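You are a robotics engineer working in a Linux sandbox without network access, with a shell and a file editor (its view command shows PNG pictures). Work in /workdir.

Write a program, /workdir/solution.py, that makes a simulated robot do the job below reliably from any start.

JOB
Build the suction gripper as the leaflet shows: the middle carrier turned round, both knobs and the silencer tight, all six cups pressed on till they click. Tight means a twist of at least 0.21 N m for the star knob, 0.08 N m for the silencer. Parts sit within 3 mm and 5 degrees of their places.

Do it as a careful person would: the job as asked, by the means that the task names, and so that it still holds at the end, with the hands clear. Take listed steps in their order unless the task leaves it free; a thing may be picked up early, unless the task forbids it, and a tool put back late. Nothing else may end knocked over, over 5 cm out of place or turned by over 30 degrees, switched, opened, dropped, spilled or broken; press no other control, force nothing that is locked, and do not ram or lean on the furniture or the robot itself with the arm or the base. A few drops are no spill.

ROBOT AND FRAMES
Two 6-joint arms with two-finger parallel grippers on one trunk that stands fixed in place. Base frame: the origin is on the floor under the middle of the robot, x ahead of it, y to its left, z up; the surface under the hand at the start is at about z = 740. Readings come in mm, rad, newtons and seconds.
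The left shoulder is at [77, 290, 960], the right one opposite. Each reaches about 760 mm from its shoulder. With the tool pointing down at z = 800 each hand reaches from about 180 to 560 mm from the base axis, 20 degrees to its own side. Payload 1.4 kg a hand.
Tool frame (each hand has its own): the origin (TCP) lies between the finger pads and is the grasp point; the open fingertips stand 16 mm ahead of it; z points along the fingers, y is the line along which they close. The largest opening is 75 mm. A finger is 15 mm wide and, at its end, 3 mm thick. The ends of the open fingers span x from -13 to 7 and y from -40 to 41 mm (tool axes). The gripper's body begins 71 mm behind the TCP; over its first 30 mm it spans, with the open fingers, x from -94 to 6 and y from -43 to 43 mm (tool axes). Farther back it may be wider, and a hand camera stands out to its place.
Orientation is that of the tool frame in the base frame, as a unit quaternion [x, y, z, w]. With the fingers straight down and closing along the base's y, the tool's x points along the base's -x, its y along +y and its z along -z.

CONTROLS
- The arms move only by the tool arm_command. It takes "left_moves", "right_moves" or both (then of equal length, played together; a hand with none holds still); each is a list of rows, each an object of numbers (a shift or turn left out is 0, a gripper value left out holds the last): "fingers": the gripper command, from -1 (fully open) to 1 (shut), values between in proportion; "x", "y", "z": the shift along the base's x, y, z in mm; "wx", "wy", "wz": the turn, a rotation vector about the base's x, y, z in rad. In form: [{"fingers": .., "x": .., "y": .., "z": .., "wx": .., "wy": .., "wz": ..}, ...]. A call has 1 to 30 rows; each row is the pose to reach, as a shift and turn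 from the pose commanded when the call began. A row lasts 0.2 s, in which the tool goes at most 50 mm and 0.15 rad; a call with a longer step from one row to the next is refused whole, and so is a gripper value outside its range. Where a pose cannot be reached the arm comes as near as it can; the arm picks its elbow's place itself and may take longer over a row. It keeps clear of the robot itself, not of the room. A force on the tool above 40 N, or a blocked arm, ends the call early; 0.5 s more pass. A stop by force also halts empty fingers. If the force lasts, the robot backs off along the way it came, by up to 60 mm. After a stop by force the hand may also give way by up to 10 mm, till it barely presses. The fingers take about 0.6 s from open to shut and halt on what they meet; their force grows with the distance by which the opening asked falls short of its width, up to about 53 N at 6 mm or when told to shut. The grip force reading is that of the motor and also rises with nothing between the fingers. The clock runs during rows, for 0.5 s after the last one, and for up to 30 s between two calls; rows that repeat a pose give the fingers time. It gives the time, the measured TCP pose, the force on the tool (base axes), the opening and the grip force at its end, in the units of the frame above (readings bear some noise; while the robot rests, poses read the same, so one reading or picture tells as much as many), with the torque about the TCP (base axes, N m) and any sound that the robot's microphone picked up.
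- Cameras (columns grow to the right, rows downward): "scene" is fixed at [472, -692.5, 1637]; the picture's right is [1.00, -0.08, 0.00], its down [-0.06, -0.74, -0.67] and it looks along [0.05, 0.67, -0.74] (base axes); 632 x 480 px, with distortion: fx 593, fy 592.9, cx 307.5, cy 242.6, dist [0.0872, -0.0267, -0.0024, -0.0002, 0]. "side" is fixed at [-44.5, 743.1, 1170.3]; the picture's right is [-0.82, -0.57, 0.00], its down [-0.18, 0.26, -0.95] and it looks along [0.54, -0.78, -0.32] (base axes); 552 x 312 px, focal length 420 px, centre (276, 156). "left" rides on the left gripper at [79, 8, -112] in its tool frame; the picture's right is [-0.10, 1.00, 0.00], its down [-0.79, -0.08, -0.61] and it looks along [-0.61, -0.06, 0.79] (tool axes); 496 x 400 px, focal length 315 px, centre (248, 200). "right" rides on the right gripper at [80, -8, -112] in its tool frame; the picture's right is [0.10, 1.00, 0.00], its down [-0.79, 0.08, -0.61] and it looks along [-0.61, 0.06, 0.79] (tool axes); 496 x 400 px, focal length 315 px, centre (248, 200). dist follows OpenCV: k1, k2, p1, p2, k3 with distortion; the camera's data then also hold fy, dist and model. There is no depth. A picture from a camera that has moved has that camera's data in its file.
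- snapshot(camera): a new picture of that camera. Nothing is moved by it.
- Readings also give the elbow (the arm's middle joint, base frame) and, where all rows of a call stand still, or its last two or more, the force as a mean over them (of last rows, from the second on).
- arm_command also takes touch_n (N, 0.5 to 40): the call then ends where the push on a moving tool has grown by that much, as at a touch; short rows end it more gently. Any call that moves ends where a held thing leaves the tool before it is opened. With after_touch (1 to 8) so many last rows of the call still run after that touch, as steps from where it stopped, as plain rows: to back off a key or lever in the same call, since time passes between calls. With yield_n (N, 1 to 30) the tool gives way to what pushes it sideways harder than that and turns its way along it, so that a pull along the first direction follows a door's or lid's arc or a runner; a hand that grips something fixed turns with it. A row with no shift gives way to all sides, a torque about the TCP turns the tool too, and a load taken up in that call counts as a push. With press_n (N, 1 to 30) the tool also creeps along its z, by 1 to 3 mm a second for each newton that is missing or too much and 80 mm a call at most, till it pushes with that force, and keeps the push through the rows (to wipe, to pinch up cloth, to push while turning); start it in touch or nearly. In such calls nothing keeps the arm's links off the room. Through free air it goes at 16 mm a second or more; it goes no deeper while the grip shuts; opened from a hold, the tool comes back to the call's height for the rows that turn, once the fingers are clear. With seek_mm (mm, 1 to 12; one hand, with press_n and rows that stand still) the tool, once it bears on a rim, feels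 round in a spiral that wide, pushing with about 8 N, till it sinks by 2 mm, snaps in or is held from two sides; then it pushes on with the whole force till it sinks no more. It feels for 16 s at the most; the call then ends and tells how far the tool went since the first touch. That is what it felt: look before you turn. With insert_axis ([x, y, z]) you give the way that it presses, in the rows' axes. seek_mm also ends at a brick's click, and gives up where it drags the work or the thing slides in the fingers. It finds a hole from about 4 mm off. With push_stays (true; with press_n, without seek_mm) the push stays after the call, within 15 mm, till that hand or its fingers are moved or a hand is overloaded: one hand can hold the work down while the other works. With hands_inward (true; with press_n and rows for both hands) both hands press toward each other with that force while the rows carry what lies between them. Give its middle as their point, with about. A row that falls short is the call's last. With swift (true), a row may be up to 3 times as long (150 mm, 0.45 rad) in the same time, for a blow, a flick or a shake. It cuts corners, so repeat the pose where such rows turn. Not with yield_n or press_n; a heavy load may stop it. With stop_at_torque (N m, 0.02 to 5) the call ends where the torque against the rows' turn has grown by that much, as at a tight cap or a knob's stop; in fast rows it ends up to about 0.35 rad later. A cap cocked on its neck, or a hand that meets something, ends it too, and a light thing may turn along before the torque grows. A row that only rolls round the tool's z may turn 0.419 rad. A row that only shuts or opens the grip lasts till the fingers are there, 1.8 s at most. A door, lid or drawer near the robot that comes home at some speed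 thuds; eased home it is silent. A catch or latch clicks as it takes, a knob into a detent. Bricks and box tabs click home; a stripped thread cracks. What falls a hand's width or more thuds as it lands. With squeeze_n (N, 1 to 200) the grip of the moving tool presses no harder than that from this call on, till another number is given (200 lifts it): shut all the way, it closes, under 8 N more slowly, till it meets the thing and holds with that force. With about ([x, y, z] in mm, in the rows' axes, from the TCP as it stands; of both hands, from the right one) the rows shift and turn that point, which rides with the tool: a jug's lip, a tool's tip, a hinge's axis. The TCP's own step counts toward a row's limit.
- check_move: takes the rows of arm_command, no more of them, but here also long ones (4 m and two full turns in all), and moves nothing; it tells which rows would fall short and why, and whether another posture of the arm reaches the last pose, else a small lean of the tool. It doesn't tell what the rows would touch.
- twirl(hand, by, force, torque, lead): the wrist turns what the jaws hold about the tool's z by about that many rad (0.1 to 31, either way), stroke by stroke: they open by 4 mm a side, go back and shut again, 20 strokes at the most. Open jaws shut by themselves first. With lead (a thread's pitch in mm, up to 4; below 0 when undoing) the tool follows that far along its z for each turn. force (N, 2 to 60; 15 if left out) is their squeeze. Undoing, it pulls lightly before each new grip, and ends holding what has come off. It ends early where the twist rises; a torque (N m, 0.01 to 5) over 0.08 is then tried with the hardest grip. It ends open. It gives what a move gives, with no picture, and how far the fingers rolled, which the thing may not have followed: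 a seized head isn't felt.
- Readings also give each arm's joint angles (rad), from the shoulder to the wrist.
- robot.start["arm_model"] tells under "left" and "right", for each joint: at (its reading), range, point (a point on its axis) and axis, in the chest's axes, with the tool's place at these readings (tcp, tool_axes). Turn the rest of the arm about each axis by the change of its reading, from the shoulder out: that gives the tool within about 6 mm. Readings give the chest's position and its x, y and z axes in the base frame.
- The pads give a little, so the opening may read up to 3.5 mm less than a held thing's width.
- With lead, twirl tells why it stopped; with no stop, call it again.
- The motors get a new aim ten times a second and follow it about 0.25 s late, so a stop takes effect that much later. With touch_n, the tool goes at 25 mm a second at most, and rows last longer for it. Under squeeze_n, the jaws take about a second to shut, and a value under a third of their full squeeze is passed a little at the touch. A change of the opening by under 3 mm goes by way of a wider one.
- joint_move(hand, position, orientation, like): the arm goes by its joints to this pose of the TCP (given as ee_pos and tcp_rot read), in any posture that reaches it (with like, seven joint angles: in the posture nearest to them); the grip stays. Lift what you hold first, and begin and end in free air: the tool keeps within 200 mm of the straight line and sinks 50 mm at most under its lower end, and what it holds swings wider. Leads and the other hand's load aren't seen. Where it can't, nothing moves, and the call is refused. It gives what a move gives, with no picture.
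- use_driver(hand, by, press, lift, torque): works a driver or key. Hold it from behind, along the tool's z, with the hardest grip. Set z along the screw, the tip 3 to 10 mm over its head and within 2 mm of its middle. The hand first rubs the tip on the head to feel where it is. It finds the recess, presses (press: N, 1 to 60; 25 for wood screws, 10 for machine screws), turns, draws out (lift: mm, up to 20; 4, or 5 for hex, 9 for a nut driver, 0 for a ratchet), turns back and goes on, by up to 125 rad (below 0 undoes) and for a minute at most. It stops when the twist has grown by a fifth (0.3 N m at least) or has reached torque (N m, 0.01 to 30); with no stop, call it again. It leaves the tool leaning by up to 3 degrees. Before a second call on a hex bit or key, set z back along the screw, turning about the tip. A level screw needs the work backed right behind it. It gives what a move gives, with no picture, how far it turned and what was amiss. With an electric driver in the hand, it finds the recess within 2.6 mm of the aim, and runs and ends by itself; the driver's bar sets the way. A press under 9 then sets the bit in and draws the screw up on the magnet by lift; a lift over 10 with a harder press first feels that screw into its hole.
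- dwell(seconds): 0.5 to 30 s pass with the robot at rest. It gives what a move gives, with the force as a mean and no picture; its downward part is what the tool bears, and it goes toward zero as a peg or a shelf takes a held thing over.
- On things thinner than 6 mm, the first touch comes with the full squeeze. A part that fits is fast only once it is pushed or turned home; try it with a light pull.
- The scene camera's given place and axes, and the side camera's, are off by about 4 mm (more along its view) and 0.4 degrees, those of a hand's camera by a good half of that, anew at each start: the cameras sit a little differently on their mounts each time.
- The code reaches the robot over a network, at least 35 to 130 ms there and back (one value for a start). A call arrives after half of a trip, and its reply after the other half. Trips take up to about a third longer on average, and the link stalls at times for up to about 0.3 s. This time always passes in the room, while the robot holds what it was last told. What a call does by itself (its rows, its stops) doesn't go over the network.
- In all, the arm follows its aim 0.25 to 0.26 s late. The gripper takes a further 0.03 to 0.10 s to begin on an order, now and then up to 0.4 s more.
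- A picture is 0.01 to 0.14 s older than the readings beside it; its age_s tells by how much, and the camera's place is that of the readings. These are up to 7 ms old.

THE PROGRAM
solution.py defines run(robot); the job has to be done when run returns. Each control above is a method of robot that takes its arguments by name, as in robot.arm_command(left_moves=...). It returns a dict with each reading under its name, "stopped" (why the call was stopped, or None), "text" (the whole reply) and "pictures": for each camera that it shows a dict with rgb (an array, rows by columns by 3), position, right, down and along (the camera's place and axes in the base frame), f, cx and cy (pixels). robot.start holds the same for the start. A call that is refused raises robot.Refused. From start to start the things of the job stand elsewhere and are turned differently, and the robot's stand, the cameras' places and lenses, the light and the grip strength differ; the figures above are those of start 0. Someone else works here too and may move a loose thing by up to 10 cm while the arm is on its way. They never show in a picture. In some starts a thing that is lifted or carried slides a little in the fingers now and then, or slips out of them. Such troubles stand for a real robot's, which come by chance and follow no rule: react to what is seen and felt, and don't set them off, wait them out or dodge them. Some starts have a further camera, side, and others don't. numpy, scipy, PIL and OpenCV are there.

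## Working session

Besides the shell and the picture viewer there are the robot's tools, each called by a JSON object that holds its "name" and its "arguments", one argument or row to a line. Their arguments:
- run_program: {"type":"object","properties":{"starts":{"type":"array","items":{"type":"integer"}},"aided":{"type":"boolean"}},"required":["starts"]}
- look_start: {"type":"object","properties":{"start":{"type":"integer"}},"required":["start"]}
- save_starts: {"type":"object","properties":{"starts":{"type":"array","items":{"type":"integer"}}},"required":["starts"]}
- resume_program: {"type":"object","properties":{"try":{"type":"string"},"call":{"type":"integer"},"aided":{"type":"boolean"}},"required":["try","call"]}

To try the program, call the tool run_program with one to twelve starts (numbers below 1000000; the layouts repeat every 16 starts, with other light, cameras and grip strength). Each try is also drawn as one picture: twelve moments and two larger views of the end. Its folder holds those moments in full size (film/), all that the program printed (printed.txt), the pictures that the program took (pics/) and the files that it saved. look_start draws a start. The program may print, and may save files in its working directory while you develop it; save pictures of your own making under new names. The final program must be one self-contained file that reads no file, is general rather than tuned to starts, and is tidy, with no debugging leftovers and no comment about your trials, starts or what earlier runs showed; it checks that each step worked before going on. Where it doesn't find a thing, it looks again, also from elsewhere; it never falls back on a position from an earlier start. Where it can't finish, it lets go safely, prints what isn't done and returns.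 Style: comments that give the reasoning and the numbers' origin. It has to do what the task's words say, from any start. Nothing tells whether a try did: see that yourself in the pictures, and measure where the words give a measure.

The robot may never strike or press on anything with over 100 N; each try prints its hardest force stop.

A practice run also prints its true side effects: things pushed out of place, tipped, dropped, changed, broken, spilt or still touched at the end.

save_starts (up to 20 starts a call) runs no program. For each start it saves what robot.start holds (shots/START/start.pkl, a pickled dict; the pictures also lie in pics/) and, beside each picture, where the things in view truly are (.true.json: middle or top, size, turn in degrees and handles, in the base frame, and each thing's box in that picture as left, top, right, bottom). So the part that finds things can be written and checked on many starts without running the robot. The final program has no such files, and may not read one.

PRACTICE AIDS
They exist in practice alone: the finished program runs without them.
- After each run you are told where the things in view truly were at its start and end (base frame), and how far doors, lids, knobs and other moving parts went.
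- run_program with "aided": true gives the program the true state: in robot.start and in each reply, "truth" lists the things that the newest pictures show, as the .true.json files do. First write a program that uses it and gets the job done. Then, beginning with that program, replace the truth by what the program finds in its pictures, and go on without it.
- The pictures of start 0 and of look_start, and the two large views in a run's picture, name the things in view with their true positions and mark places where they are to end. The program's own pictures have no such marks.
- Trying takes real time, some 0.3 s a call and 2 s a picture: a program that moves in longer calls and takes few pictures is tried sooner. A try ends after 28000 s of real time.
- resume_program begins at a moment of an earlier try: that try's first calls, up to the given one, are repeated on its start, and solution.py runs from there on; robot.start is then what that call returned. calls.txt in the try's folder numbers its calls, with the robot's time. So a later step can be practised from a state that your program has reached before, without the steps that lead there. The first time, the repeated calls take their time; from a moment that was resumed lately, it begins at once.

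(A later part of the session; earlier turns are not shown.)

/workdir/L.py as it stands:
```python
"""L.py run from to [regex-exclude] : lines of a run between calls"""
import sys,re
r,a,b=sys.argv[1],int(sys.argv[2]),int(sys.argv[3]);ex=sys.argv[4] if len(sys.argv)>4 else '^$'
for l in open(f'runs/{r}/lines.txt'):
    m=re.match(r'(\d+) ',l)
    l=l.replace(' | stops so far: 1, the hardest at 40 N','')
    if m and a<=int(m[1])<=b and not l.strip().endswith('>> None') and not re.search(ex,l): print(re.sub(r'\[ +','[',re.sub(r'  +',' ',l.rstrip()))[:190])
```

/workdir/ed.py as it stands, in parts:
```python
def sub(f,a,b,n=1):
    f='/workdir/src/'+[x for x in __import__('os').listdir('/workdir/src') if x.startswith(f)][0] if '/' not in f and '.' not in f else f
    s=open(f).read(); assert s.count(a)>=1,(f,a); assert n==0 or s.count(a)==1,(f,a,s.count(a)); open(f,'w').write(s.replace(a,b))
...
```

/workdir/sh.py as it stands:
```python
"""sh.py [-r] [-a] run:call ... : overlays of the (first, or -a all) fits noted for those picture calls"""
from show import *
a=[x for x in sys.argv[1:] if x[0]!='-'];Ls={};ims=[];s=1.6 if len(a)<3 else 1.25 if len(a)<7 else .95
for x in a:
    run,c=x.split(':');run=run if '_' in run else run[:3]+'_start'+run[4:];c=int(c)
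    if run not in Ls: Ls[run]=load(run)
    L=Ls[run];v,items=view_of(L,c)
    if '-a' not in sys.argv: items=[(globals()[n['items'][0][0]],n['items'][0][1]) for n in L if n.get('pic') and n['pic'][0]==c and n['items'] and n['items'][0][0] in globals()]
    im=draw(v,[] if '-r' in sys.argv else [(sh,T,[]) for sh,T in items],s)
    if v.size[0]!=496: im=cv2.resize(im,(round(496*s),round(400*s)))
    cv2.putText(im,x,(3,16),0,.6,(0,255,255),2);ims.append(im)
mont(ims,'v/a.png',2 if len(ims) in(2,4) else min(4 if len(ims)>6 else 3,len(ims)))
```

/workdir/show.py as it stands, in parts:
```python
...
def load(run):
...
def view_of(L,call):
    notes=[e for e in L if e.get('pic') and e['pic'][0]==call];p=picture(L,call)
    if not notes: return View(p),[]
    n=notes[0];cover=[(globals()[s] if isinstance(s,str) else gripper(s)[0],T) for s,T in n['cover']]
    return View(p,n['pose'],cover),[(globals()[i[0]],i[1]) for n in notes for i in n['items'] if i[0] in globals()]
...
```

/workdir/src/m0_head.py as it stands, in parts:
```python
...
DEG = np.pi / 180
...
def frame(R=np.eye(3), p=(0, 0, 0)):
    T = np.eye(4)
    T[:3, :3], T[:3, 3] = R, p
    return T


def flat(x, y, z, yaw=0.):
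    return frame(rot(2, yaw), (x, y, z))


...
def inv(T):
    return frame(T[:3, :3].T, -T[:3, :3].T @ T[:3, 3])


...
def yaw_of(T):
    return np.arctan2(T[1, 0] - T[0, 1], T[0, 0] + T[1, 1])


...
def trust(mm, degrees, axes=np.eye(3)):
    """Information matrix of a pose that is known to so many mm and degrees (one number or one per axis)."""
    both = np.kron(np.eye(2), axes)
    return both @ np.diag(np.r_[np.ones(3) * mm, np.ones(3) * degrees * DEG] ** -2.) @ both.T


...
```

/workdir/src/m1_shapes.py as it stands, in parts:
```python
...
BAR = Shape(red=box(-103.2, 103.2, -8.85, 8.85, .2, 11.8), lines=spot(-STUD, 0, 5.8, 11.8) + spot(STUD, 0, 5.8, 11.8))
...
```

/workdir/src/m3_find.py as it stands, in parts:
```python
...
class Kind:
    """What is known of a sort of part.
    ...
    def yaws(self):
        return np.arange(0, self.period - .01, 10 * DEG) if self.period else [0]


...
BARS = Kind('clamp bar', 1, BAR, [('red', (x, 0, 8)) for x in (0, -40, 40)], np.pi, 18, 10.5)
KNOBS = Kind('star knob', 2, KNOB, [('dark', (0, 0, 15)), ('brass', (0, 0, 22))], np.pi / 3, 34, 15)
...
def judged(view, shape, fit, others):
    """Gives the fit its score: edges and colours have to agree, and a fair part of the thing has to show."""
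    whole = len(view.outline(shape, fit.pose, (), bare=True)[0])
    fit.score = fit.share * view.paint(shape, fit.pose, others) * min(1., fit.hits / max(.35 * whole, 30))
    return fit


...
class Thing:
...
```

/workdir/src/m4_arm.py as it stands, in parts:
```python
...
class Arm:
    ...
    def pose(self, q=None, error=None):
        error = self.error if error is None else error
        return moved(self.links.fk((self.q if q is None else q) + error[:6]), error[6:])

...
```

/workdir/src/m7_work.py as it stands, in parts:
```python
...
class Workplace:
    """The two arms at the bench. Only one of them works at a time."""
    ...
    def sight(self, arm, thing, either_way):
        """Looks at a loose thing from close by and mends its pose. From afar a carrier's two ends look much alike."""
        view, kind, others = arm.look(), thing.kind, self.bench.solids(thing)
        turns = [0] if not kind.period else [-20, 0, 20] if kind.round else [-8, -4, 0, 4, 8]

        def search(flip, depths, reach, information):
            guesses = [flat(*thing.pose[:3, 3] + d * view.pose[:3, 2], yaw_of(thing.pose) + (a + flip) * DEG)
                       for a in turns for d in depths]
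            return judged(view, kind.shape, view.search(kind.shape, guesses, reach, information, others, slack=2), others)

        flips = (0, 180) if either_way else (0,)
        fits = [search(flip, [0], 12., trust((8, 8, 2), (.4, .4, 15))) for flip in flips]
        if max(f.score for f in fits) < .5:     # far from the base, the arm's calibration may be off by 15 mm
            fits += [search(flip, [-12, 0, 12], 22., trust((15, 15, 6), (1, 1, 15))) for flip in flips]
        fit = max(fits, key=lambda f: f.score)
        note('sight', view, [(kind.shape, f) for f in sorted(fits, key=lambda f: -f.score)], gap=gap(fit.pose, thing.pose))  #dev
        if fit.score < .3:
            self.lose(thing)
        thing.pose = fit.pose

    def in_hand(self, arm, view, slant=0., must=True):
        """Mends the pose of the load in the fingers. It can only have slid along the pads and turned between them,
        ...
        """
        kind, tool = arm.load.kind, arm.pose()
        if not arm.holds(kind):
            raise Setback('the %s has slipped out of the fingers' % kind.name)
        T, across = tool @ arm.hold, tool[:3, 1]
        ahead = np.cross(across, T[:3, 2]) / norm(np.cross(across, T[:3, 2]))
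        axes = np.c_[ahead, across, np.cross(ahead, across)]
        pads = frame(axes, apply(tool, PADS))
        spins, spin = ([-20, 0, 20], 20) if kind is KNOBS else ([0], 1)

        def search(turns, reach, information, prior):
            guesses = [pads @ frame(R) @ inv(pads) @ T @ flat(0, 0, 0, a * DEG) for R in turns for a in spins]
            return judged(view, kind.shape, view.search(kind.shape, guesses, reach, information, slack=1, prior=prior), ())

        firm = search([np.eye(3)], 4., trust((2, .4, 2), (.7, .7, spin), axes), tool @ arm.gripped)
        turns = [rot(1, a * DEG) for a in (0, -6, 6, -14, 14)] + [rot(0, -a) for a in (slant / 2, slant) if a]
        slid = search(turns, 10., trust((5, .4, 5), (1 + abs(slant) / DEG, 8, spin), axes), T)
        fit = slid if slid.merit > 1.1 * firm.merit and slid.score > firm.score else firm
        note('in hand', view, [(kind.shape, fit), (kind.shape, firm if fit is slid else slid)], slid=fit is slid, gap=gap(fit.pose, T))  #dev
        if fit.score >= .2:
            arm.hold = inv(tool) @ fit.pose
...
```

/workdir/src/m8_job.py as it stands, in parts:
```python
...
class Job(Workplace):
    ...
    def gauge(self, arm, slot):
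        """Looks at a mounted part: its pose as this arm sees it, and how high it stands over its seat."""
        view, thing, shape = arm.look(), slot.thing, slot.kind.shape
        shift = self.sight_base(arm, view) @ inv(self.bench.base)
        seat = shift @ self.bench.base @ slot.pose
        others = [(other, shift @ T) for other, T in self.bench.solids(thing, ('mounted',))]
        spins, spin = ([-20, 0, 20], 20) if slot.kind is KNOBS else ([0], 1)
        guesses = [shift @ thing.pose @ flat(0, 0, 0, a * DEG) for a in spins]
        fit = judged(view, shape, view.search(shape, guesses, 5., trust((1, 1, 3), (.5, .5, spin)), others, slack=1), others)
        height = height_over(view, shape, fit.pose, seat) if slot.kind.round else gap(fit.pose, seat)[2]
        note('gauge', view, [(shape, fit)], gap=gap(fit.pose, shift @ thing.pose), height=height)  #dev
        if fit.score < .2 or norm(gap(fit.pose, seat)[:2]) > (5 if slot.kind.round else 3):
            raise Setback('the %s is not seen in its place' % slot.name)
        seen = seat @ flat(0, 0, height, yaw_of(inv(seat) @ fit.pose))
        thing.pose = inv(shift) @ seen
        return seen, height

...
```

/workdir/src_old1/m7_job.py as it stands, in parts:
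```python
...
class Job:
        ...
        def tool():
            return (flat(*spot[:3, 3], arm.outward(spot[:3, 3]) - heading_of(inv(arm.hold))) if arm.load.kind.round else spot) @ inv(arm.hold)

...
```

View /workdir/v/a.png

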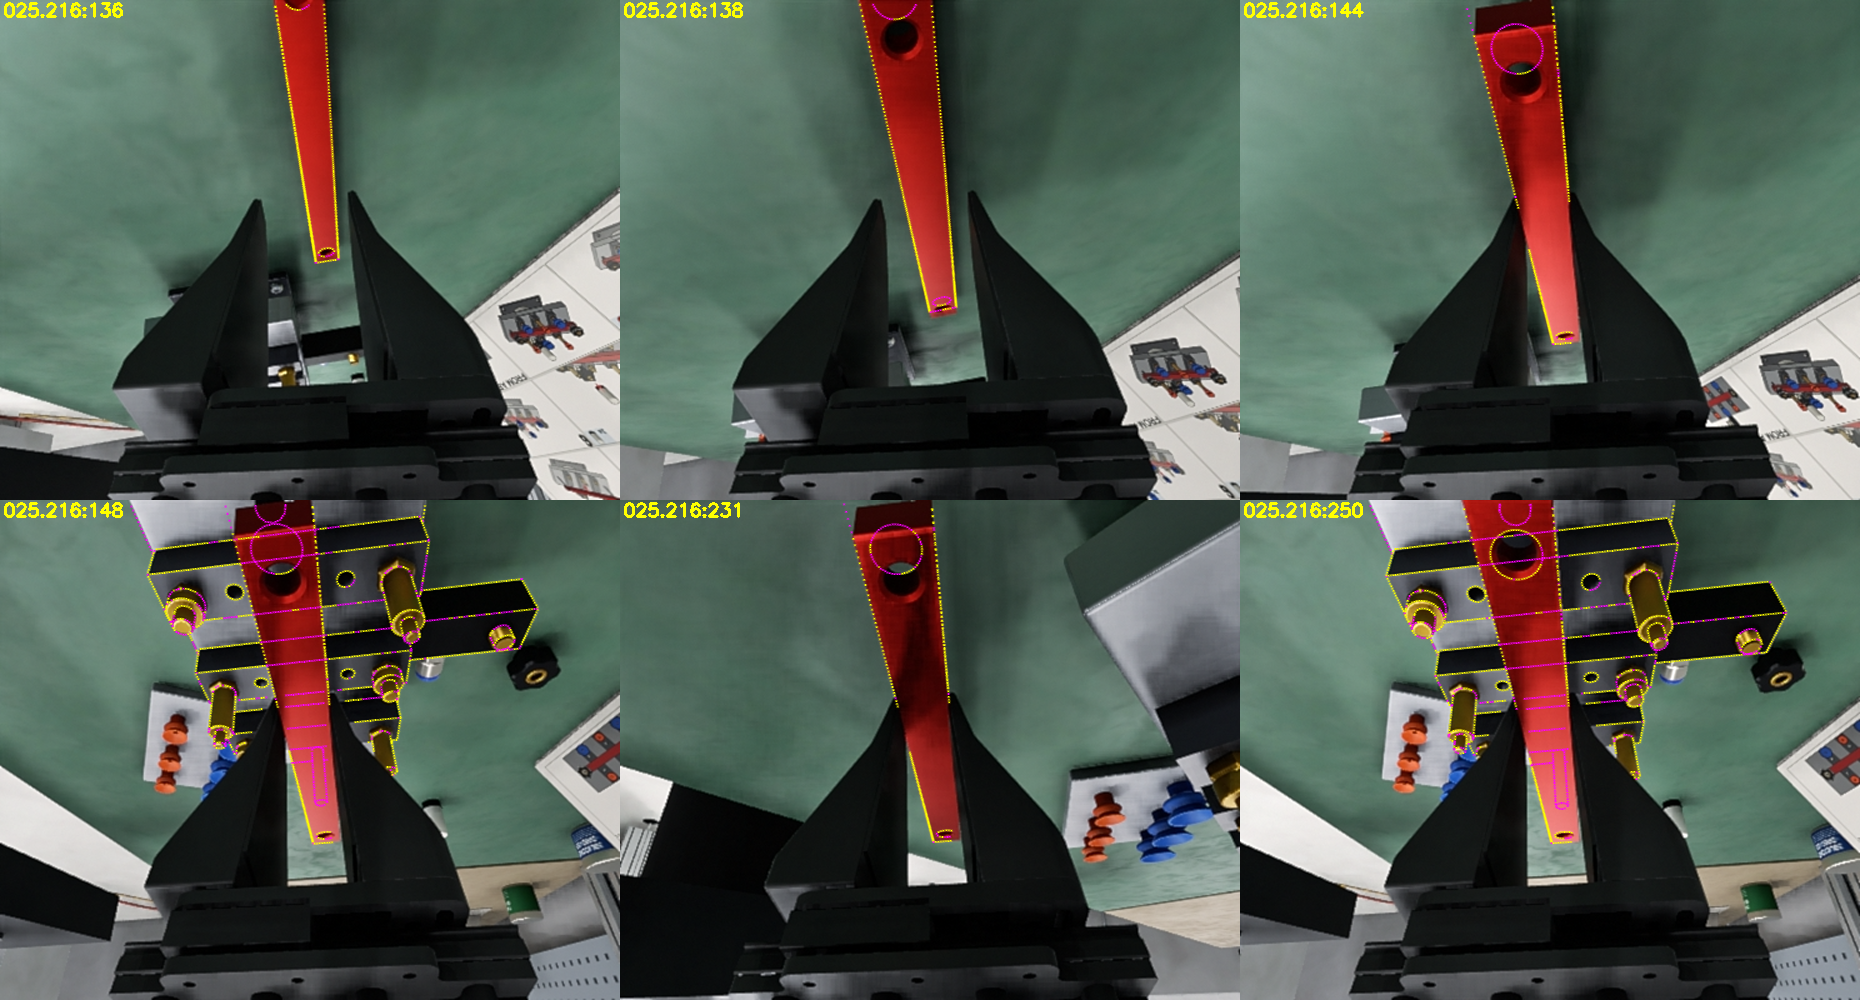

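```bash
cd /workdir && cat src/m2_view.py | sed -n 60,193p; cat off.py
```

```text
        front = np.r_[planes[:, :3] @ eye > planes[:, 3], True]
        a, b, f, g, sharp = shape.edges.T
        keep = (front[f] != front[g]) | (front[f] & (sharp > 0))
        A, B = shape.corners[a[keep]], shape.corners[b[keep]]
        length = np.minimum(norm(self.project(apply(T, A)) - self.project(apply(T, B))), 900) + 1e-9
        end = np.cumsum(length)
        along = np.arange(spacing / 2, end[-1], spacing)
        e = np.searchsorted(end, along)
        X = B[e] + (A - B)[e] * ((end[e] - along) / length[e])[:, None]
        ok = self.visible(shape, T, X, others, bare)
        if shape.smooth:
            ok[ok] = (sharp[keep][e[ok]] > 0) | ~shape.hides(eye, 2 * X[ok] - eye, -.08)
        D = (A - B)[e[ok]]
        return X[ok], D / norm(D)[:, None]

    def normals(self, T, X, D):
        uv = self.project(apply(T, X))
        t = self.project(apply(T, X + .1 * D)) - uv
        return uv, np.c_[t[:, 1], -t[:, 0]] / (norm(t)[:, None] + 1e-12)

    def nearest_edges(self, uv, n, reach):
        """Along each normal: the offset and the contrast of the likeliest edge that runs the right way."""
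        s = np.arange(-np.ceil(2 * reach) - 1, np.ceil(2 * reach) + 2) / 2
        line = (uv[:, None] + s[:, None] * n[:, None]).astype(np.float32)
        gx, gy = (cv2.remap(g, line, None, cv2.INTER_CUBIC) for g in (self.gx, self.gy))
        nx, ny = n[:, 0, None, None], n[:, 1, None, None]
        across, askew = norm(gx * nx + gy * ny), norm(gx * ny - gy * nx)
        before, here, after = across[:, :-2], across[:, 1:-1], across[:, 2:]
        peak = (here >= before) & (here > after) & (here > 4) & (askew[:, 1:-1] < .6 * here)    # grain stays under 4
        offset = s[1:-1] + peak * .25 * (before - after) / np.minimum(before + after - 2 * here, -1e-6)
        score = peak * np.sqrt(here) * np.exp(-1.5 * (offset / reach) ** 2)
        best = np.arange(len(uv)), score.argmax(1)
        # Light bleeds over an edge, which shifts it toward its dark side: by 0.6 pixels between black and white.
        beside = uv[:, None] + (offset[best][:, None] + [-1.7, 1.7])[:, :, None] * n[:, None]
        a, b = (cv2.remap(self.smooth, beside.astype(np.float32), None, cv2.INTER_LINEAR) + 4).transpose(1, 0, 2)
        bleed = .6 * ((b - a) ** 3 / (b + a)).sum(1) / (((b - a) ** 2).sum(1) + 1e-6)
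        return offset[best] + bleed, here[best] * (score[best] > 0)

    def fit(self, shape, T, information, others=(), prior=None, reaches=(5, 4, 3, 2, 1.5, 1.5)):
        """Pulls the outline onto the picture's edges by robust least squares, with a prior on the pose."""
        prior = T if prior is None else prior
        for k, reach in enumerate(reaches):
            if k % 2 == 0:
                X, D = self.outline(shape, T, others)
                if len(X) < 8:
                    return Fit(T)
            uv, n = self.normals(T, X, D)
            offset, contrast = self.nearest_edges(uv, n, reach)
            goal = uv + offset[:, None] * n
            for _ in range(4):
                W = apply(T, X)
                P = apply(inv(self.pose), W)
                miss = ((goal - self.project(W)) * n).sum(1)
                m = n * self.f / P[:, 2:]
                pull = np.c_[m, -(m * P[:, :2]).sum(1) / P[:, 2]] @ self.pose[:3, :3].T
                J = np.c_[pull, np.cross(W - T[:3, 3], pull)]
                weight = contrast / (contrast + 15) / (1 + (miss / (.3 * reach)) ** 2) / .6 ** 2
                H = J.T @ (J * weight[:, None])
                T = nudge(T, np.linalg.solve(H + information, J.T @ (weight * miss) + information @ gap(prior, T)))
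        return Fit(T, H, int(((contrast > 0) & (abs(miss) < .8)).sum()), len(X))

    def response(self, slack):
        """For eight directions, how clear an edge lies within `slack` pixels of each pixel."""
        if slack not in self.responses:
            maps = []
            for angle in np.arange(8) * np.pi / 8:
                c, s = float(np.cos(angle)), float(np.sin(angle))
                m = np.maximum(norm(self.gx * c + self.gy * s) - norm(self.gx * s - self.gy * c) - 2, 0)
                m = cv2.dilate(m / (m + 12), cv2.getStructuringElement(cv2.MORPH_ELLIPSE, (2 * slack + 1,) * 2))
                maps.append(np.pad(cv2.GaussianBlur(m, (0, 0), 1 + slack / 3), self.PAD))
            self.responses[slack] = maps
        return self.responses[slack]

    def search(self, shape, guesses, reach, information, others=(), slack=3, keep=4, prior=None):
        """Slides each guess's outline over the picture by up to `reach` mm, then fits the best few."""
        reach = int(min(self.PAD, reach * self.f[0] / norm(apply(guesses[0], shape.middle) - self.pose[:3, 3])))
        maps, stride, span, slid = self.response(slack), 1 + (slack > 1), 2 * reach + 1, []
        for T in guesses:
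            X, D = self.outline(shape, T, others, spacing=max(2., slack + 1.))
            if len(X) < 8:
                continue
            uv, n = self.normals(T, X, D)
            ways = np.round(np.arctan2(n[:, 1], n[:, 0]) * 8 / np.pi).astype(int) % 8
            total = sum(maps[way][v:v + span:stride, u:u + span:stride]
                        for (u, v), way in zip(np.round(uv).astype(int) + self.PAD - reach, ways))
            pixels = np.array(np.unravel_index(total.argmax(), total.shape))[::-1] * stride - reach
            depth = apply(inv(self.pose) @ T, X.mean(0))[2]
            slid.append((total.max() / len(X) ** .8, moved(T, self.pose[:3, :2] @ (pixels / self.f * depth)), T))
        slid.sort(key=lambda s: -s[0])
        reaches = (2 * slack + 2, slack + 3, slack + 2, 3, 2, 2, 1.5, 1.5)
        fits = [self.fit(shape, T, information, others, guess if prior is None else prior, reaches) for _, T, guess in slid[:keep]]
        return max(fits, key=lambda f: f.merit, default=Fit(guesses[0]))

    def mask(self, colour):
        """Pixels of a colour, after the mat's green has been used to take out the camera's colour cast."""
        if self.masks is None:
            h, s, v = cv2.split(cv2.cvtColor(self.smooth, cv2.COLOR_RGB2HSV))
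            green = (h > 90) & (h < 195) & (s > .15) & (v > 50)
            mat = np.median(self.smooth[green], 0) if green.mean() > .02 else MAT
            even = (self.smooth * (MAT / mat)).astype(np.float32)
            h, s, v = cv2.split(cv2.cvtColor(even, cv2.COLOR_RGB2HSV))
            greenness = np.log(even + 3) @ [-.5, 1, -.5]        # 0.21 on the mat, 0 on grey
            grey = ((greenness < .11) & (s < .3)) | (v < 55)
            self.masks = dict(
                brass=(h > 28) & (h < 70) & (s > .27) & (v > 55),
                red=((h < 12) | (h > 335)) & (s > np.where(v > 190, .25, .45)) & (v > 30),      # it glares pink
                orange=(h > 4) & (h < 28) & (s > .45) & (v > 50),
                blue=(h > 200) & (h < 240) & (s > .45) & (v > 40),
                grey=grey, pale=grey & (v > 115), dark=grey & (v < 150))
        return self.masks[colour]

    def paint(self, shape, T, others=(), quick=False):
        """How well the picture has the shape's colours where it should, from 0 to 1."""
        X, colours = (a[::3 if quick else 1] for a in shape.skin())
        ok = ~np.isin(colours, ('unseen', 'lines', 'bevel'))
        ok[ok] = self.visible(shape, T, X[ok], others)
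        u, v = np.round(self.project(apply(T, X[ok]))).astype(int).T
        agree = [self.mask(c)[v, u][colours[ok] == c] for c in set(colours[ok])]
        weights = [len(a) ** .5 for a in agree]
        return np.average([a.mean() for a in agree], weights=weights) if agree else 0.

    def blobs(self, colour, others, z, smallest, largest):
        """The middles (pixels) of the patches of a colour, beside what is known, whose area in mm2 at height z is in range."""
        mask = self.mask(colour).astype(np.uint8)
        for shape, T in others:
            for solid in shape.solids:
                cv2.fillConvexPoly(mask, cv2.convexHull(np.round(self.project(apply(T, np.vstack(solid)))).astype(np.int32)), 0)
        _, _, stats, middles = cv2.connectedComponentsWithStats(mask)
        found = []
        for pixels, middle in zip(stats[1:, cv2.CC_STAT_AREA], middles[1:]):
            point = self.on_level(middle, z)
            if pixels > 2 and smallest < pixels * (apply(inv(self.pose), point)[2] / self.f[0]) ** 2 < largest:
                found.append(middle)
        return found
"""offline: job restored from a checkpoint of a run"""
exec(open('/workdir/dv.py').read().replace("exec(open(f'/workdir/src/{f}.py').read())","exec(open(f'/workdir/src/{f}.py').read())"))
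exec(open('/workdir/src/z_dev.py').read())
class Fake:
    Refused=KeyError
    def __init__(s,start): s.start=start
def states(run):
    f=f'/workdir/runs/{run}/cp.pkl'
    if not os.path.exists(f):
        L=pickle.load(open(f'/workdir/runs/{run}/log.pkl','rb'));out=[];r=None
        for e in L:
            if 'left_ee_pos' in e.get('reply',{}): r={k:v for k,v in e['reply'].items() if k not in('pictures',)}
            if e['tag']=='checkpoint': out.append((e['name'],e['call'],e['state'],r))
        pickle.dump(out,open(f,'wb'))
    return pickle.load(open(f,'rb'))
def job_at(run,name):
    global RESUME
    n,c,s,r=[x for x in states(run) if x[0]==name or x[1]==name][-1]
    RESUME=pickle.loads(s);st=dict(r);st.update(RESUME['start'])
    return restored(Fake(st))
```

```bash
cd /workdir && cat src/m3_find.py; sed -n 1,40p src/m2_view.py; cat show.py | head -40
```

```text
# ---------------------------------------------------------------- finding parts

class Kind:
    """What is known of a sort of part.

    marks:  (colour, point) of the patches that give it away in a picture
    period: the turn about its z after which it looks the same; 0 for a round part
    width:  what the fingers span when they hold it
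    grip:   the height at which the pads' middle belongs; the fingertips reach 8.5 mm lower
    level:  the height that it stands on
    """

    def __init__(self, name, count, shape, marks, period, width, grip, level=TABLE):
        self.name, self.count, self.shape, self.marks = name, count, shape, marks
        self.period, self.width, self.grip, self.level = period, width, grip, level
        self.round, self.opening = period < np.pi, width + 14       # 7 mm to spare on each side
        self.upright, self.ways = self, [self]      # ways: standing, and each way of lying

    def yaws(self):
        return np.arange(0, self.period - .01, 10 * DEG) if self.period else [0]


class Fallen(Kind):
    """A way in which a dropped part comes to lie. Its frame is on the mat, under the point where it is gripped.

    tilt:   degrees about an axis, after a spin about the part's own z
    leeway: how many degrees short of standing it may be let go, and still tips the right way
    """

    def __init__(self, kind, tilt, point, width, leeway, spin=0, axis=1):
        R = rot(axis, tilt * DEG) @ rot(2, spin * DEG)
        self.inner = T = grounded(frame(R, -R @ point), kind.shape.corners)
        period = kind.period if tilt == 180 or axis == 0 else 2 * np.pi
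        super().__init__(kind.name, 0, joined((kind.shape, T)), [(c, apply(T, p)) for c, p in kind.marks],
                         period, width, max(12.5, apply(T, point)[2]))
        # The wrist leans through a quarter turn at most, so what stands on its head is first laid on its side.
        self.upright, self.axis, self.turn, self.leeway = kind, axis, -min(tilt, 90), leeway
        kind.ways.append(self)


CARRIERS = Kind('cup carrier', 3, CARRIER, [('brass', (STEM, 0, 33)), ('brass', (-STEM, 0, 25))], 2 * np.pi, 22, 11.5)
BARS = Kind('clamp bar', 1, BAR, [('red', (x, 0, 8)) for x in (0, -40, 40)], np.pi, 18, 10.5)
KNOBS = Kind('star knob', 2, KNOB, [('dark', (0, 0, 15)), ('brass', (0, 0, 22))], np.pi / 3, 34, 15)
SILENCERS = Kind('silencer', 1, SILENCER, [('pale', (0, 0, 29))], 0, 22.4, 34)
LARGE_CUPS = Kind('large suction cup', 3, LARGE_CUP, [('blue', (0, 0, 16))], 0, 27, 16, TABLE + BOARD_TOP)
SMALL_CUPS = Kind('small suction cup', 3, SMALL_CUP, [('orange', (0, 0, 12))], 0, 18.6, 13, TABLE + BOARD_TOP)
CUPS = LARGE_CUPS, SMALL_CUPS
KINDS = [BARS, CARRIERS, LARGE_CUPS, SMALL_CUPS, KNOBS, SILENCERS]
# A carrier is taken by its tall stem. A knob or a cup lies on two of its rims, which gives the tilts.
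FALLEN = ([Fallen(CARRIERS, 90, (STEM, 0, 33), 10.6, 20, spin) for spin in (-90, 90)]
          + [Fallen(BARS, 90, (0, 5, 6), BAR_TOP, 45, axis=0)]
          + [Fallen(kind, tilt, (0, 0, z), kind.width, 25 if tilt == 180 else 15, 30) for kind, z, tilts in (
              (KNOBS, 15, (58, 90, 180)), (SILENCERS, 24, (90, 180)),
              (LARGE_CUPS, 13, (63, 90, 180)), (SMALL_CUPS, 11, (72, 90, 180))) for tilt in tilts])
AREAS = dict(brass=(15, 700), red=(500, 9000), dark=(400, 3000), pale=(400, 2200), blue=(200, 1400), orange=(80, 800))


def judged(view, shape, fit, others):
    """Gives the fit its score: edges and colours have to agree, and a fair part of the thing has to show."""
    whole = len(view.outline(shape, fit.pose, (), bare=True)[0])
    fit.score = fit.share * view.paint(shape, fit.pose, others) * min(1., fit.hits / max(.35 * whole, 30))
    return fit


def candidates(view, kind, others, z_error):
    """Fits the kind's shape to each patch of colour that may belong to such a part."""
    for colour in sorted({c for c, _ in kind.marks}):
        marks = [np.array(p, float) for c, p in kind.marks if c == colour]
        for pixel in view.blobs(colour, others, kind.level + marks[0][2], *AREAS[colour]):
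            spots = [view.on_level(pixel, kind.level + mark[2]) for mark in marks]
            if not (210 < spots[0][0] < 780 and abs(spots[0][1]) < 500):        # the mat
                continue
            guesses = [flat(*(at - rot(2, yaw) @ mark), yaw) for at, mark in zip(spots, marks) for yaw in kind.yaws()]
            paints = np.array([view.paint(kind.shape, T, quick=True) for T in guesses])
            best = [guesses[i] for i in np.argsort(-paints)[:24] if paints[i] > .3]
            if best:
                slack = 1 if norm(spots[0] - view.pose[:3, 3]) > 400 else 2
                fit = view.search(kind.shape, best, 12., trust((20, 20, z_error), (.3, .3, 20)), others, slack)
                yield judged(view, kind.shape, fit, others)


class Thing:
    def __init__(self, kind, pose, score=1.):
        self.kind, self.pose, self.score = kind, pose, score
        self.doubtful = False   # whether it takes a close look to tell how it lies
        self.state = 'loose'    # or 'held', 'mounted', or 'joined' once it counts as a piece of the base's shape

    @property
    def shape(self):
        return self.kind.shape

    def middle(self):
        return apply(self.pose, self.shape.middle)

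    def apart(self, other):
        points = apply(inv(self.pose) @ other.pose, other.shape.skin()[0])
        return norm(self.middle() - other.middle()) > self.kind.upright.width and self.shape.distance(points, 0) > -3


def detect(view, ways, others, z_error, least=.4):
    """Every part that the picture shows in one of these ways, the clearest first."""
    found = [Thing(way, fit.pose, fit.score) for way in ways for fit in candidates(view, way, others, z_error)]
    kept = []
    for thing in sorted(found, key=lambda t: -t.score):
        if thing.score > least and all(thing.apart(other) for other in kept):
            kept.append(thing)
    return kept

# ---------------------------------------------------------------- pictures

MAT = np.array([96., 124., 105.])       # the mat's colour where the base's plate looks plain grey


class Fit:
    """A pose found in a picture: its information matrix, and how many of the outline's points lie on edges."""

    def __init__(self, pose, information=np.zeros((6, 6)), hits=0, points=0):
        self.pose, self.information, self.hits, self.score = pose, information, hits, 0.
        self.share = hits / max(points, 1)
        self.merit = self.share * hits ** .3        # a good share counts for more the longer the outline is


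class View:
    """A picture and the pose of its camera. `cover` lists (shape, pose) of what is known to block the sight."""
    PAD = 100

    def __init__(self, picture, pose=None, cover=()):
        self.rgb = picture['rgb']
        self.size = np.array(self.rgb.shape[1::-1])
        self.pose = from_axes([picture[k] for k in ('right', 'down', 'along')], picture['position']) if pose is None else pose
        self.f = np.array([picture['f'], picture.get('fy', picture['f'])])
        self.c = np.array([picture['cx'], picture['cy']]) - .5
        self.dist = np.array(picture.get('dist', np.zeros(5)), float)
        self.cover = list(cover)
        self.smooth = cv2.GaussianBlur(self.rgb.astype(np.float32), (0, 0), .6)
        self.gx, self.gy = cv2.Scharr(self.smooth, -1, 1, 0) / 32, cv2.Scharr(self.smooth, -1, 0, 1) / 32
        self.responses, self.masks = {}, None

    def project(self, X):
        P = apply(inv(self.pose), X)
        x, y = (P[..., i] / np.maximum(P[..., 2], 5.) for i in (0, 1))
        k1, k2, p1, p2, k3 = self.dist
        r = np.minimum(x * x + y * y, 1.)
        return np.stack([x * k + 2 * p1 * x * y + p2 * (r + 2 * x * x),
                         y * k + 2 * p2 * x * y + p1 * (r + 2 * y * y)], -1) * self.f + self.c

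"""show.py run call call ... : overlays of the fits noted for those picture calls"""
from dv import *
_b=Bench()
for _s in leaflet_slots()[:4]: _s.thing=Thing(_s.kind,None);_b.join(_s);globals()['ASSEMBLY%d'%len(_b.assembly.solids)]=_b.assembly
for _o,_n in zip((26,35,44,47),[k for k in globals() if k.startswith('ASSEMBLY')]): globals()['OLD%d'%_o]=globals()[_n]
_a=joined((BASE,np.eye(4)),*[(x.kind.shape,x.pose) for x in leaflet_slots()[:4]]);globals()['ASSEMBLY%d'%len(_a.solids)]=_a
for _i,_k in enumerate(FALLEN): globals()['F%d'%_i]=_k.shape
def load(run):
    L=pickle.load(open(f'/workdir/runs/{run}/log.pkl','rb'))
    if run[:3]<='008':
        for e in L:
            if 'items' in e: e['items']=[((i[0] or '').replace('ASSEMBLY','OLD'),)+i[1:] for i in e['items']]
    if os.path.exists(f'/workdir/rb/{run}.pkl') and not os.environ.get('OLD'):
        rb=pickle.load(open(f'/workdir/rb/{run}.pkl','rb'))
        for e in L:
            if e['tag']=='base' and e.get('pic') and e['pic'][0] in rb:
                T,share,hits,_=rb[e['pic'][0]];F=e['items'][0][1];g=e['gap'];G=frame(Rotation.from_rotvec(-g[3:]).as_matrix()@F[:3,:3],F[:3,3]-g[:3])
                e['items']=[(e['items'][0][0],T,share,hits,0)];e['gap']=gap(T,G)
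    return L
def picture(L,call):
    e=[e for e in L if e['tag']=='call' and e['call']==call][0];c,p=list(e['reply']['pictures'].items())[0]
    p=dict(p);p['rgb']=cv2.imdecode(p['rgb'],1);return p
def view_of(L,call):
    notes=[e for e in L if e.get('pic') and e['pic'][0]==call];p=picture(L,call)
    if not notes: return View(p),[]
    n=notes[0];cover=[(globals()[s] if isinstance(s,str) else gripper(s)[0],T) for s,T in n['cover']]
    return View(p,n['pose'],cover),[(globals()[i[0]],i[1]) for n in notes for i in n['items'] if i[0] in globals()]
if __name__=='__main__':
    raw='-r' in sys.argv;a=[x for x in sys.argv[1:] if x!='-r']
    L=load(a[0]);ims=[];s=2 if len(a)<4 else 1.3
    for c in map(int,a[1:]):
        v,items=view_of(L,c)
        im=draw(v,[] if raw else [(sh,T,[o for o in items if o[1] is not T]) for sh,T in items],s)
        if v.size[0]==496: im=im[::-1,::-1].copy() if False else im
        cv2.putText(im,str(c),(3,16),0,.6,(0,255,255),2);ims.append(im)
    mont(ims,'v/a.png',2 if len(ims) in(2,4) else min(3,len(ims)))
```

```bash
cd /workdir && cp -r src src_old7 && cat ed.py && cat > /tmp/e.py <<'E'
from ed import *
sub('m3_find','''    def yaws(self):
        return np.arange(0, self.period - .01, 10 * DEG) if self.period else [0]
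''','''    def yaws(self):
        return np.arange(0, self.period - .01, 10 * DEG) if self.period else [0]

    def variants(self, T):
        """Poses round T to start fits from: a fit does not find by itself how a star is spun or a bar is slid along."""
        if self.upright is BARS:
            return [T @ flat(x, 0, 0) for x in (0, -4.5, 4.5, -9, 9)]
        return [T @ flat(0, 0, 0, a * DEG) for a in ((0, -20, 20) if self.round and self.period else (0,))]
''')
sub('m7_work','''        turns = [0] if not kind.period else [-20, 0, 20] if kind.round else [-8, -4, 0, 4, 8]

        def search(flip, depths, reach, information):
            guesses = [flat(*thing.pose[:3, 3] + d * view.pose[:3, 2], yaw_of(thing.pose) + (a + flip) * DEG)
                       for a in turns for d in depths]
''','''        turns = [0] if kind.round else [-8, -4, 0, 4, 8]

        def search(flip, depths, reach, information):
            guesses = [T for a in turns for d in depths for T in kind.variants(
                flat(*thing.pose[:3, 3] + d * view.pose[:3, 2], yaw_of(thing.pose) + (a + flip) * DEG))]
''')
sub('m7_work','''        spins, spin = ([-20, 0, 20], 20) if kind is KNOBS else ([0], 1)

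        def search(turns, reach, information, prior):
            guesses = [pads @ frame(R) @ inv(pads) @ T @ flat(0, 0, 0, a * DEG) for R in turns for a in spins]
''','''        spin = 20 if kind is KNOBS else 1

        def search(turns, reach, information, prior):
            guesses = [guess for R in turns for guess in kind.variants(pads @ frame(R) @ inv(pads) @ T)]
''')
sub('m8_job','''        spins, spin = ([-20, 0, 20], 20) if slot.kind is KNOBS else ([0], 1)
        guesses = [shift @ thing.pose @ flat(0, 0, 0, a * DEG) for a in spins]
        fit = judged(view, shape, view.search(shape, guesses, 5., trust((1, 1, 3), (.5, .5, spin)), others, slack=1), others)
''','''        guesses, spin = slot.kind.variants(shift @ thing.pose), 20 if slot.kind is KNOBS else 1
        fit = judged(view, shape, view.search(shape, guesses, 5., trust((1, 1, 3), (.5, .5, spin)), others, slack=1), others)
''')
E
PYTHONPATH=. python3 /tmp/e.py; cat > g3.py <<'E'
from show import *
import time
for run in sys.argv[1:]:
    L=load(run)
    for e in L:
        if e['tag'] in('in hand','sight') and e['items'][0][0]=='BAR':
            v,_=view_of(L,e['pic'][0]);F=e['items'][0][1];g=e['gap'];T=frame(Rotation.from_rotvec(-g[3:]).as_matrix()@F[:3,:3],F[:3,3]-g[:3])
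            t=time.time()
            if e['tag']=='sight':
                G=[x for a in [-8,-4,0,4,8] for x in BARS.variants(flat(*T[:3,3],yaw_of(T)+a*DEG))]
                f=judged(v,BAR,v.search(BAR,G,12.,trust((8,8,2),(.4,.4,15)),(),slack=2),())
            else:
                f=judged(v,BAR,v.search(BAR,BARS.variants(T),4.,trust((2,.4,2),(.7,.7,1),T[:3,:3]),slack=1,prior=T),())
            d=(inv(F)@f.pose)[:3,3]
            if abs(d[0])>1 or abs(f.score-e['items'][0][4])>.06: print(run,e['call'],e['tag'],'%.2f -> %.2f'%(e['items'][0][4],f.score),d.round(1),'%.1fs'%(time.time()-t))
E
export OMP_NUM_THREADS=1; (timeout 550 python3 g3.py 025_start216 025_start201 025_start207 025_start208 025_start209 025_start212 > /tmp/o1 2>&1 & timeout 550 python3 g3.py 025_start213 025_start214 025_start215 025_start217 025_start218 025_start219 > /tmp/o2 2>&1; wait); cat /tmp/o1 /tmp/o2
```

```text
def sub(f,a,b,n=1):
    f='/workdir/src/'+[x for x in __import__('os').listdir('/workdir/src') if x.startswith(f)][0] if '/' not in f and '.' not in f else f
    s=open(f).read(); assert s.count(a)>=1,(f,a); assert n==0 or s.count(a)==1,(f,a,s.count(a)); open(f,'w').write(s.replace(a,b))
def between(f,a,b,new):
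    f='/workdir/src/'+[x for x in __import__('os').listdir('/workdir/src') if x.startswith(f)][0]
    s=open(f).read(); i=s.index(a); j=s.index(b,i) if b else len(s); open(f,'w').write(s[:i]+new+s[j:])
025_start216 138 sight 0.86 -> 0.95 [-11.4  -0.   -0.1] 0.8s
025_start216 144 in hand 0.74 -> 0.93 [-8.2  0.4 -1.4] 0.7s
025_start216 146 in hand 0.73 -> 0.81 [-8.5  0.2 -0.3] 0.7s
025_start216 148 in hand 0.74 -> 0.89 [-8.4  0.5 -1.5] 0.7s
025_start216 157 in hand 0.74 -> 0.91 [-7.1  0.4 -1.3] 0.7s
025_start216 160 in hand 0.76 -> 0.93 [-7.3  0.4 -1.4] 0.6s
025_start216 165 in hand 0.75 -> 0.93 [-7.2  0.4 -1.4] 0.6s
025_start216 168 in hand 0.73 -> 0.92 [-7.2  0.4 -1.3] 0.6s
025_start216 179 in hand 0.74 -> 0.92 [-7.2  0.3 -1.3] 0.6s
025_start216 182 in hand 0.74 -> 0.91 [-7.1  0.3 -1.3] 0.6s
025_start216 185 in hand 0.73 -> 0.92 [-7.3  0.3 -1.3] 0.6s
025_start216 188 in hand 0.73 -> 0.91 [-7.5  0.4 -1.5] 0.6s
025_start216 193 in hand 0.75 -> 0.92 [-7.3  0.3 -1.4] 0.6s
025_start216 196 in hand 0.70 -> 0.91 [-7.4  0.3 -1.3] 0.6s
025_start216 207 in hand 0.73 -> 0.91 [-7.3  0.3 -1.3] 0.6s
025_start216 210 in hand 0.71 -> 0.91 [-7.4  0.3 -1.3] 0.7s
025_start216 218 in hand 0.73 -> 0.92 [-7.2  0.3 -1.4] 0.7s
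025_start216 221 in hand 0.74 -> 0.91 [-7.3  0.3 -1.4] 0.7s
025_start216 227 in hand 0.71 -> 0.89 [-7.2  0.2 -1.2] 0.7s
025_start216 231 in hand 0.70 -> 0.80 [-8.3  0.2 -1.3] 0.6s
025_start216 239 sight 0.90 -> 0.93 [ 1.9 -0.  -0.5] 0.7s
025_start216 241 sight 0.86 -> 0.94 [ 2.1 -0.  -0.4] 0.8s
025_start216 245 in hand 0.81 -> 0.90 [-0.4 -0.2 -1.1] 0.6s
025_start201 126 sight 0.58 -> 0.58 [-8.3  0.6  1. ] 0.8s
025_start201 132 in hand 0.90 -> 0.77 [-0.6 -0.9  2.8] 0.6s
025_start208 131 sight 0.94 -> 0.95 [-1.7  0.   0.4] 0.8s
025_start209 120 sight 0.70 -> 0.00 [ 0.6 18.3 -3.4] 0.8s
025_start209 122 sight 0.00 -> 0.00 [5.3 3.3 1. ] 0.8s
025_start209 137 sight 0.79 -> 0.88 [-2.5  0.1 -0.5] 0.8s
025_start209 141 in hand 0.71 -> 0.90 [-2.7  0.2 -0.5] 0.6s
025_start209 145 in hand 0.69 -> 0.88 [-2.4  0.1 -0.4] 0.6s
025_start209 152 in hand 0.67 -> 0.88 [-2.3  0.1 -0.4] 0.6s
025_start209 155 in hand 0.81 -> 0.88 [ 0.5  0.2 -0.9] 0.6s
025_start212 123 sight 0.94 -> 0.95 [-2.4  0.  -0.5] 0.7s
025_start212 125 sight 0.80 -> 0.92 [-6.4  0.1 -1.1] 0.7s
025_start212 129 in hand 0.85 -> 0.83 [-17.4   0.4  -2.8] 0.5s
025_start212 144 in hand 0.91 -> 0.76 [11.3 -0.4  1.9] 0.5s
025_start213 127 sight 0.81 -> 0.91 [ 0.7 -0.1 -1. ] 0.8s
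025_start214 132 sight 0.84 -> 0.95 [-2.1 -0.  -0.4] 0.8s
025_start215 135 sight 0.83 -> 0.90 [-2.2 -0.  -0.4] 0.8s
025_start215 140 in hand 0.75 -> 0.95 [-2.1  0.1 -0.4] 0.6s
025_start217 140 sight 0.75 -> 0.74 [1.5 0.  0.3] 0.7s
025_start217 142 sight 0.59 -> 0.73 [-7.5 -0.2 -1.4] 0.8s
025_start217 146 in hand 0.69 -> 0.85 [-6.7 -0.2  0.1] 0.6s
025_start219 126 sight 0.73 -> 0.89 [21.1 -0.1  0.2] 0.9s
```

```bash
cd /workdir && python3 L.py 025_start212 120 160 "base \(" ; python3 sh.py 025.212:125 025.212:129 025.212:144 025.219:126 025.201:126 025.201:132
```

```text
120 gauge (0.68 208 0.60) gap=[0.3 0.1 -0.5 -0.5 -0.6 0.5] height=-0.52
120 == fit the clamp bar (437 s, clock 264)
120 plan direct=0.57 take=[0. inf] final=0.57
120 plan side=left at=[567. 311.3] lean=20.00 tilt=0.00 along=0 spot=False
123 sight (0.95 248 0.94) gap=[-1.1 3. 1.7 0.3 0.1 -0.3]
125 sight (0.83 285 0.80) gap=[-0.1 0.4 -0.2 -0.2 -0.1 -0. ]
126 taking miss=[-0.9 -1.1 -0.7 -0.2 0.2 0.2]
127 grip width=17.10 force=53.30
129 in hand (0.87 211 0.85) (0.72 189 0.70) slid=True gap=[-3.7 9.7 1.9 -1.6 -0.3 0.6]
130 == above clamp bar (455 s, clock 286)
131 in hand (0.85 201 0.81) (0.85 202 0.81) slid=False gap=[-0.1 0.5 0.2 -0.1 -0.1 -0. ]
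131 off off=[-1.2 5. 44. 0.3 0.3 0.2] height=44.00
133 in hand (0.88 209 0.87) (0.88 208 0.86) slid=False gap=[-0. 0. 0. 0. 0. -0.]
133 off off=[3.1 1.1 32.6 -0.2 -0.9 0.1] height=32.56
142 dipped miss=[5.4 -3.2 2.2 -0.9 -1.4 -0. ]
142 lowered miss=[5.4 -3.2 27.1 -0.9 -1.4 -0. ]
144 in hand (0.92 241 0.91) (0.74 186 0.68) slid=True gap=[-0.4 -18.1 -2.4 1.5 0.2 -0.3]
144 off off=[5. -22.1 26.1 0.4 -1.4 -0.3] height=26.07
147 in hand (0.94 246 0.93) (0.94 246 0.93) slid=False gap=[-0. -0.1 -0.1 -0. 0.1 -0. ]
147 off off=[-0.5 -1.7 28.7 -0.2 -0.6 -0. ] height=28.67
149 dipped miss=[-1.6 0. -7.1 0.5 0. -0.1]
150 lowered miss=[0.1 -0.2 -1.3 -0.2 -0. -0. ]
152 in hand (0.80 210 0.75) (0.79 208 0.75) slid=False gap=[-0. 0. 0.1 -0. 0. -0. ]
152 off off=[0.4 -0.2 2.3 -0.2 0.2 0. ] height=2.34
155 in hand (0.92 242 0.90) (0.92 241 0.90) slid=False gap=[0. -0. -0.1 0. -0.1 -0. ]
155 off off=[0.8 1. 27.2 -0.1 -0.7 0.1] height=27.19
157 dipped miss=[-2. 0.4 -6. -0.3 0.3 -0.1]
158 lowered miss=[-2.3 -0.7 -1.1 -0.3 -0. -0.2]
160 in hand (0.84 221 0.79) (0.84 220 0.79) slid=False gap=[-0. -0. 0. -0. 0.1 0. ]
160 off off=[-0.5 0.5 0.2 -0.3 -0. 0.1] height=0.18
```

View /workdir/v/a.png

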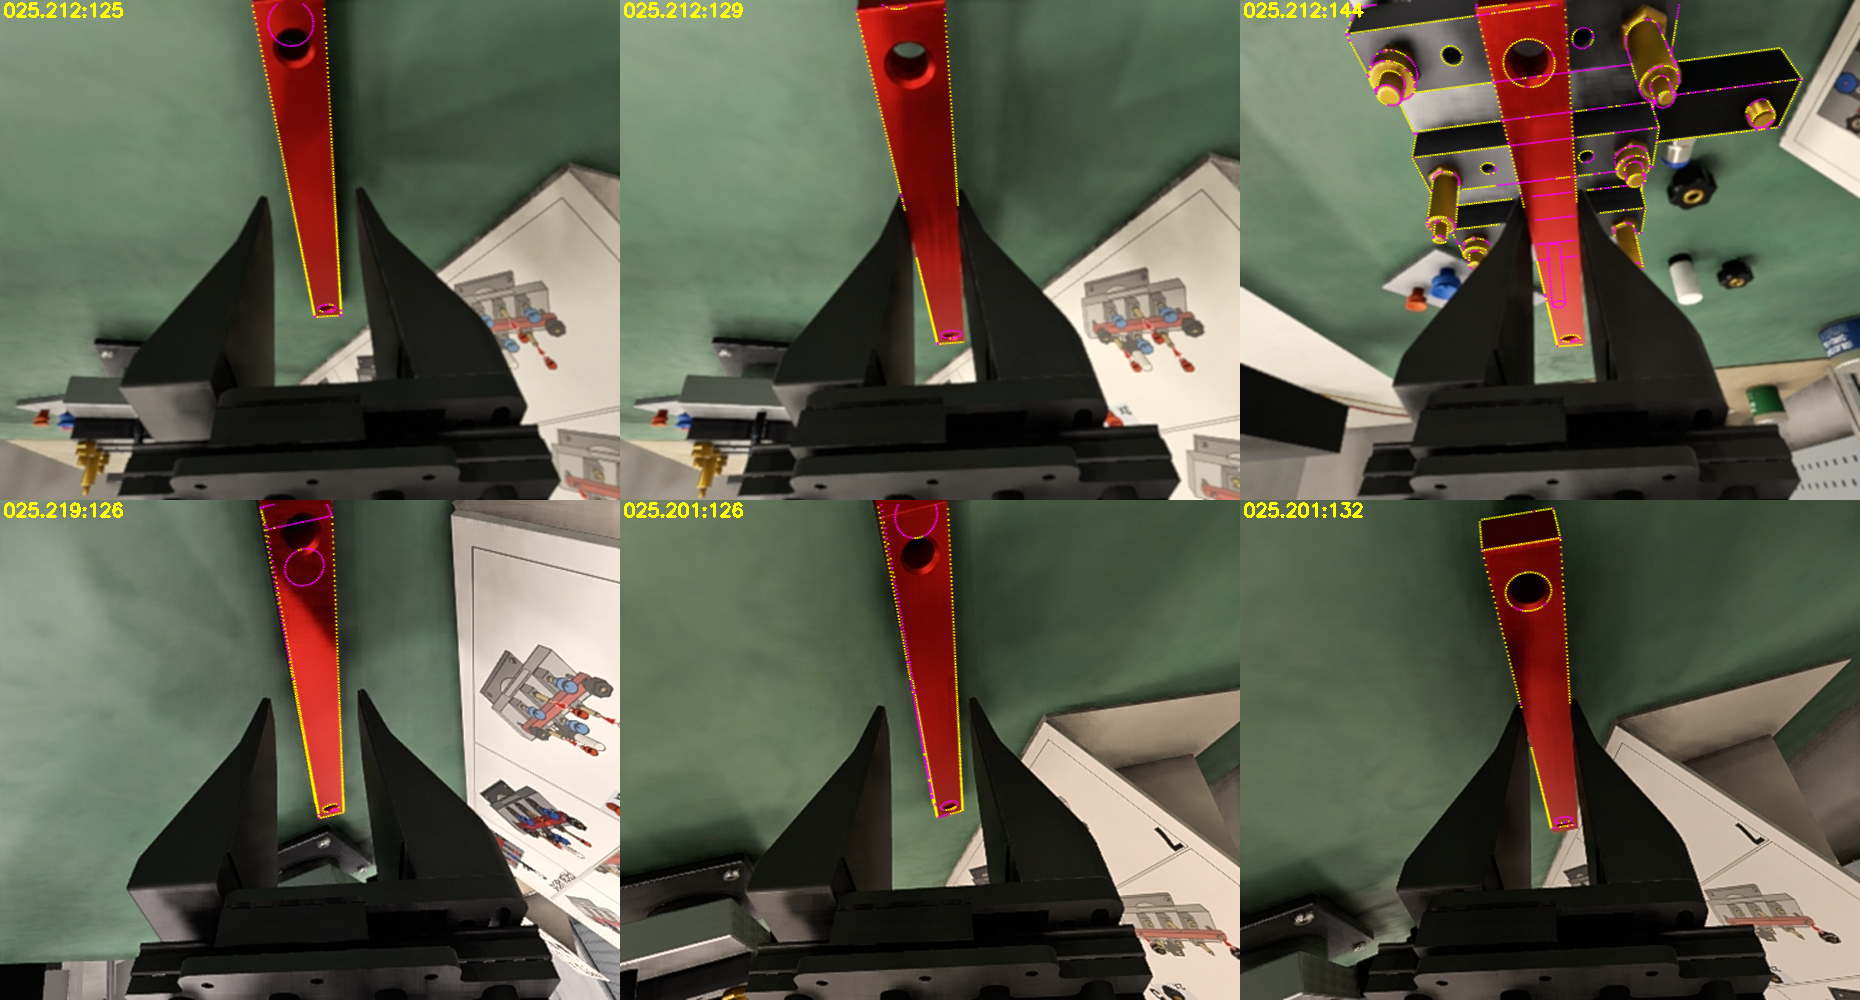

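```bash
cd /workdir && cat > g4.py <<'E'
from show import *
import time,types
note=lambda *a,**k:None
if os.environ.get('V'):
    xs=eval(os.environ['V']);Kind.variants=lambda s,T:[T@flat(x,0,0) for x in xs]
for run in sys.argv[1:]:
    L=load('025_start'+run);seen={'in hand':0,'sight':0}
    for e in L:
        if e['tag'] in seen and e['items'][0][0]=='BAR' and e['items'][0][4]>.5:
            seen[e['tag']]+=1
            if seen[e['tag']]>2: continue
            v,_=view_of(L,e['pic'][0]);F=e['items'][0][1];tool=v.cover[0][1];out=[];t=time.time()
            for s in (-12,-5,3,10):
                T=F@flat(s,0,0);th=Thing(BARS,T)
                arm=types.SimpleNamespace(load=th,pose=lambda:tool,holds=lambda k:True,hold=inv(tool)@T,gripped=inv(tool)@T,look=lambda:v)
                if e['tag']=='sight':
                    Workplace.sight(types.SimpleNamespace(bench=types.SimpleNamespace(solids=lambda t:[]),lose=lambda t:0),arm,th,False);P=th.pose
                else: Workplace.in_hand(None,arm,v);P=tool@arm.hold
                out.append((inv(F)@P)[0,3])
            print(run,e['call'],e['tag'],np.round(out,1),'%.1fs'%((time.time()-t)/4),'BAD' if np.ptp(out)>2 else '',flush=True)
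E
export OMP_NUM_THREADS=1; export V="(0,-4.5,4.5,-9,9,-13.5,13.5,-18,18)"; (timeout 550 python3 g4.py 216 201 207 208 209 212 > /tmp/o1 2>&1 & timeout 550 python3 g4.py 213 214 215 217 218 219 > /tmp/o2 2>&1; wait); cat /tmp/o1 /tmp/o2
```

```text
Traceback (most recent call last):
  File "/workdir/g4.py", line 17, in <module>
    Workplace.sight(types.SimpleNamespace(bench=types.SimpleNamespace(solids=lambda t:[]),lose=lambda t:0),arm,th,False);P=th.pose
    ~~~~~~~~~~~~~~~^^^^^^^^^^^^^^^^^^^^^^^^^^^^^^^^^^^^^^^^^^^^^^^^^^^^^^^^^^^^^^^^^^^^^^^^^^^^^^^^^^^^^^^^^^^^^^^^^^^^^
  File "<string>", line 203, in sight
NameError: name 'note' is not defined. Did you mean: 'None'?
Traceback (most recent call last):
  File "/workdir/g4.py", line 17, in <module>
    Workplace.sight(types.SimpleNamespace(bench=types.SimpleNamespace(solids=lambda t:[]),lose=lambda t:0),arm,th,False);P=th.pose
    ~~~~~~~~~~~~~~~^^^^^^^^^^^^^^^^^^^^^^^^^^^^^^^^^^^^^^^^^^^^^^^^^^^^^^^^^^^^^^^^^^^^^^^^^^^^^^^^^^^^^^^^^^^^^^^^^^^^^
  File "<string>", line 203, in sight
NameError: name 'note' is not defined. Did you mean: 'None'?
```

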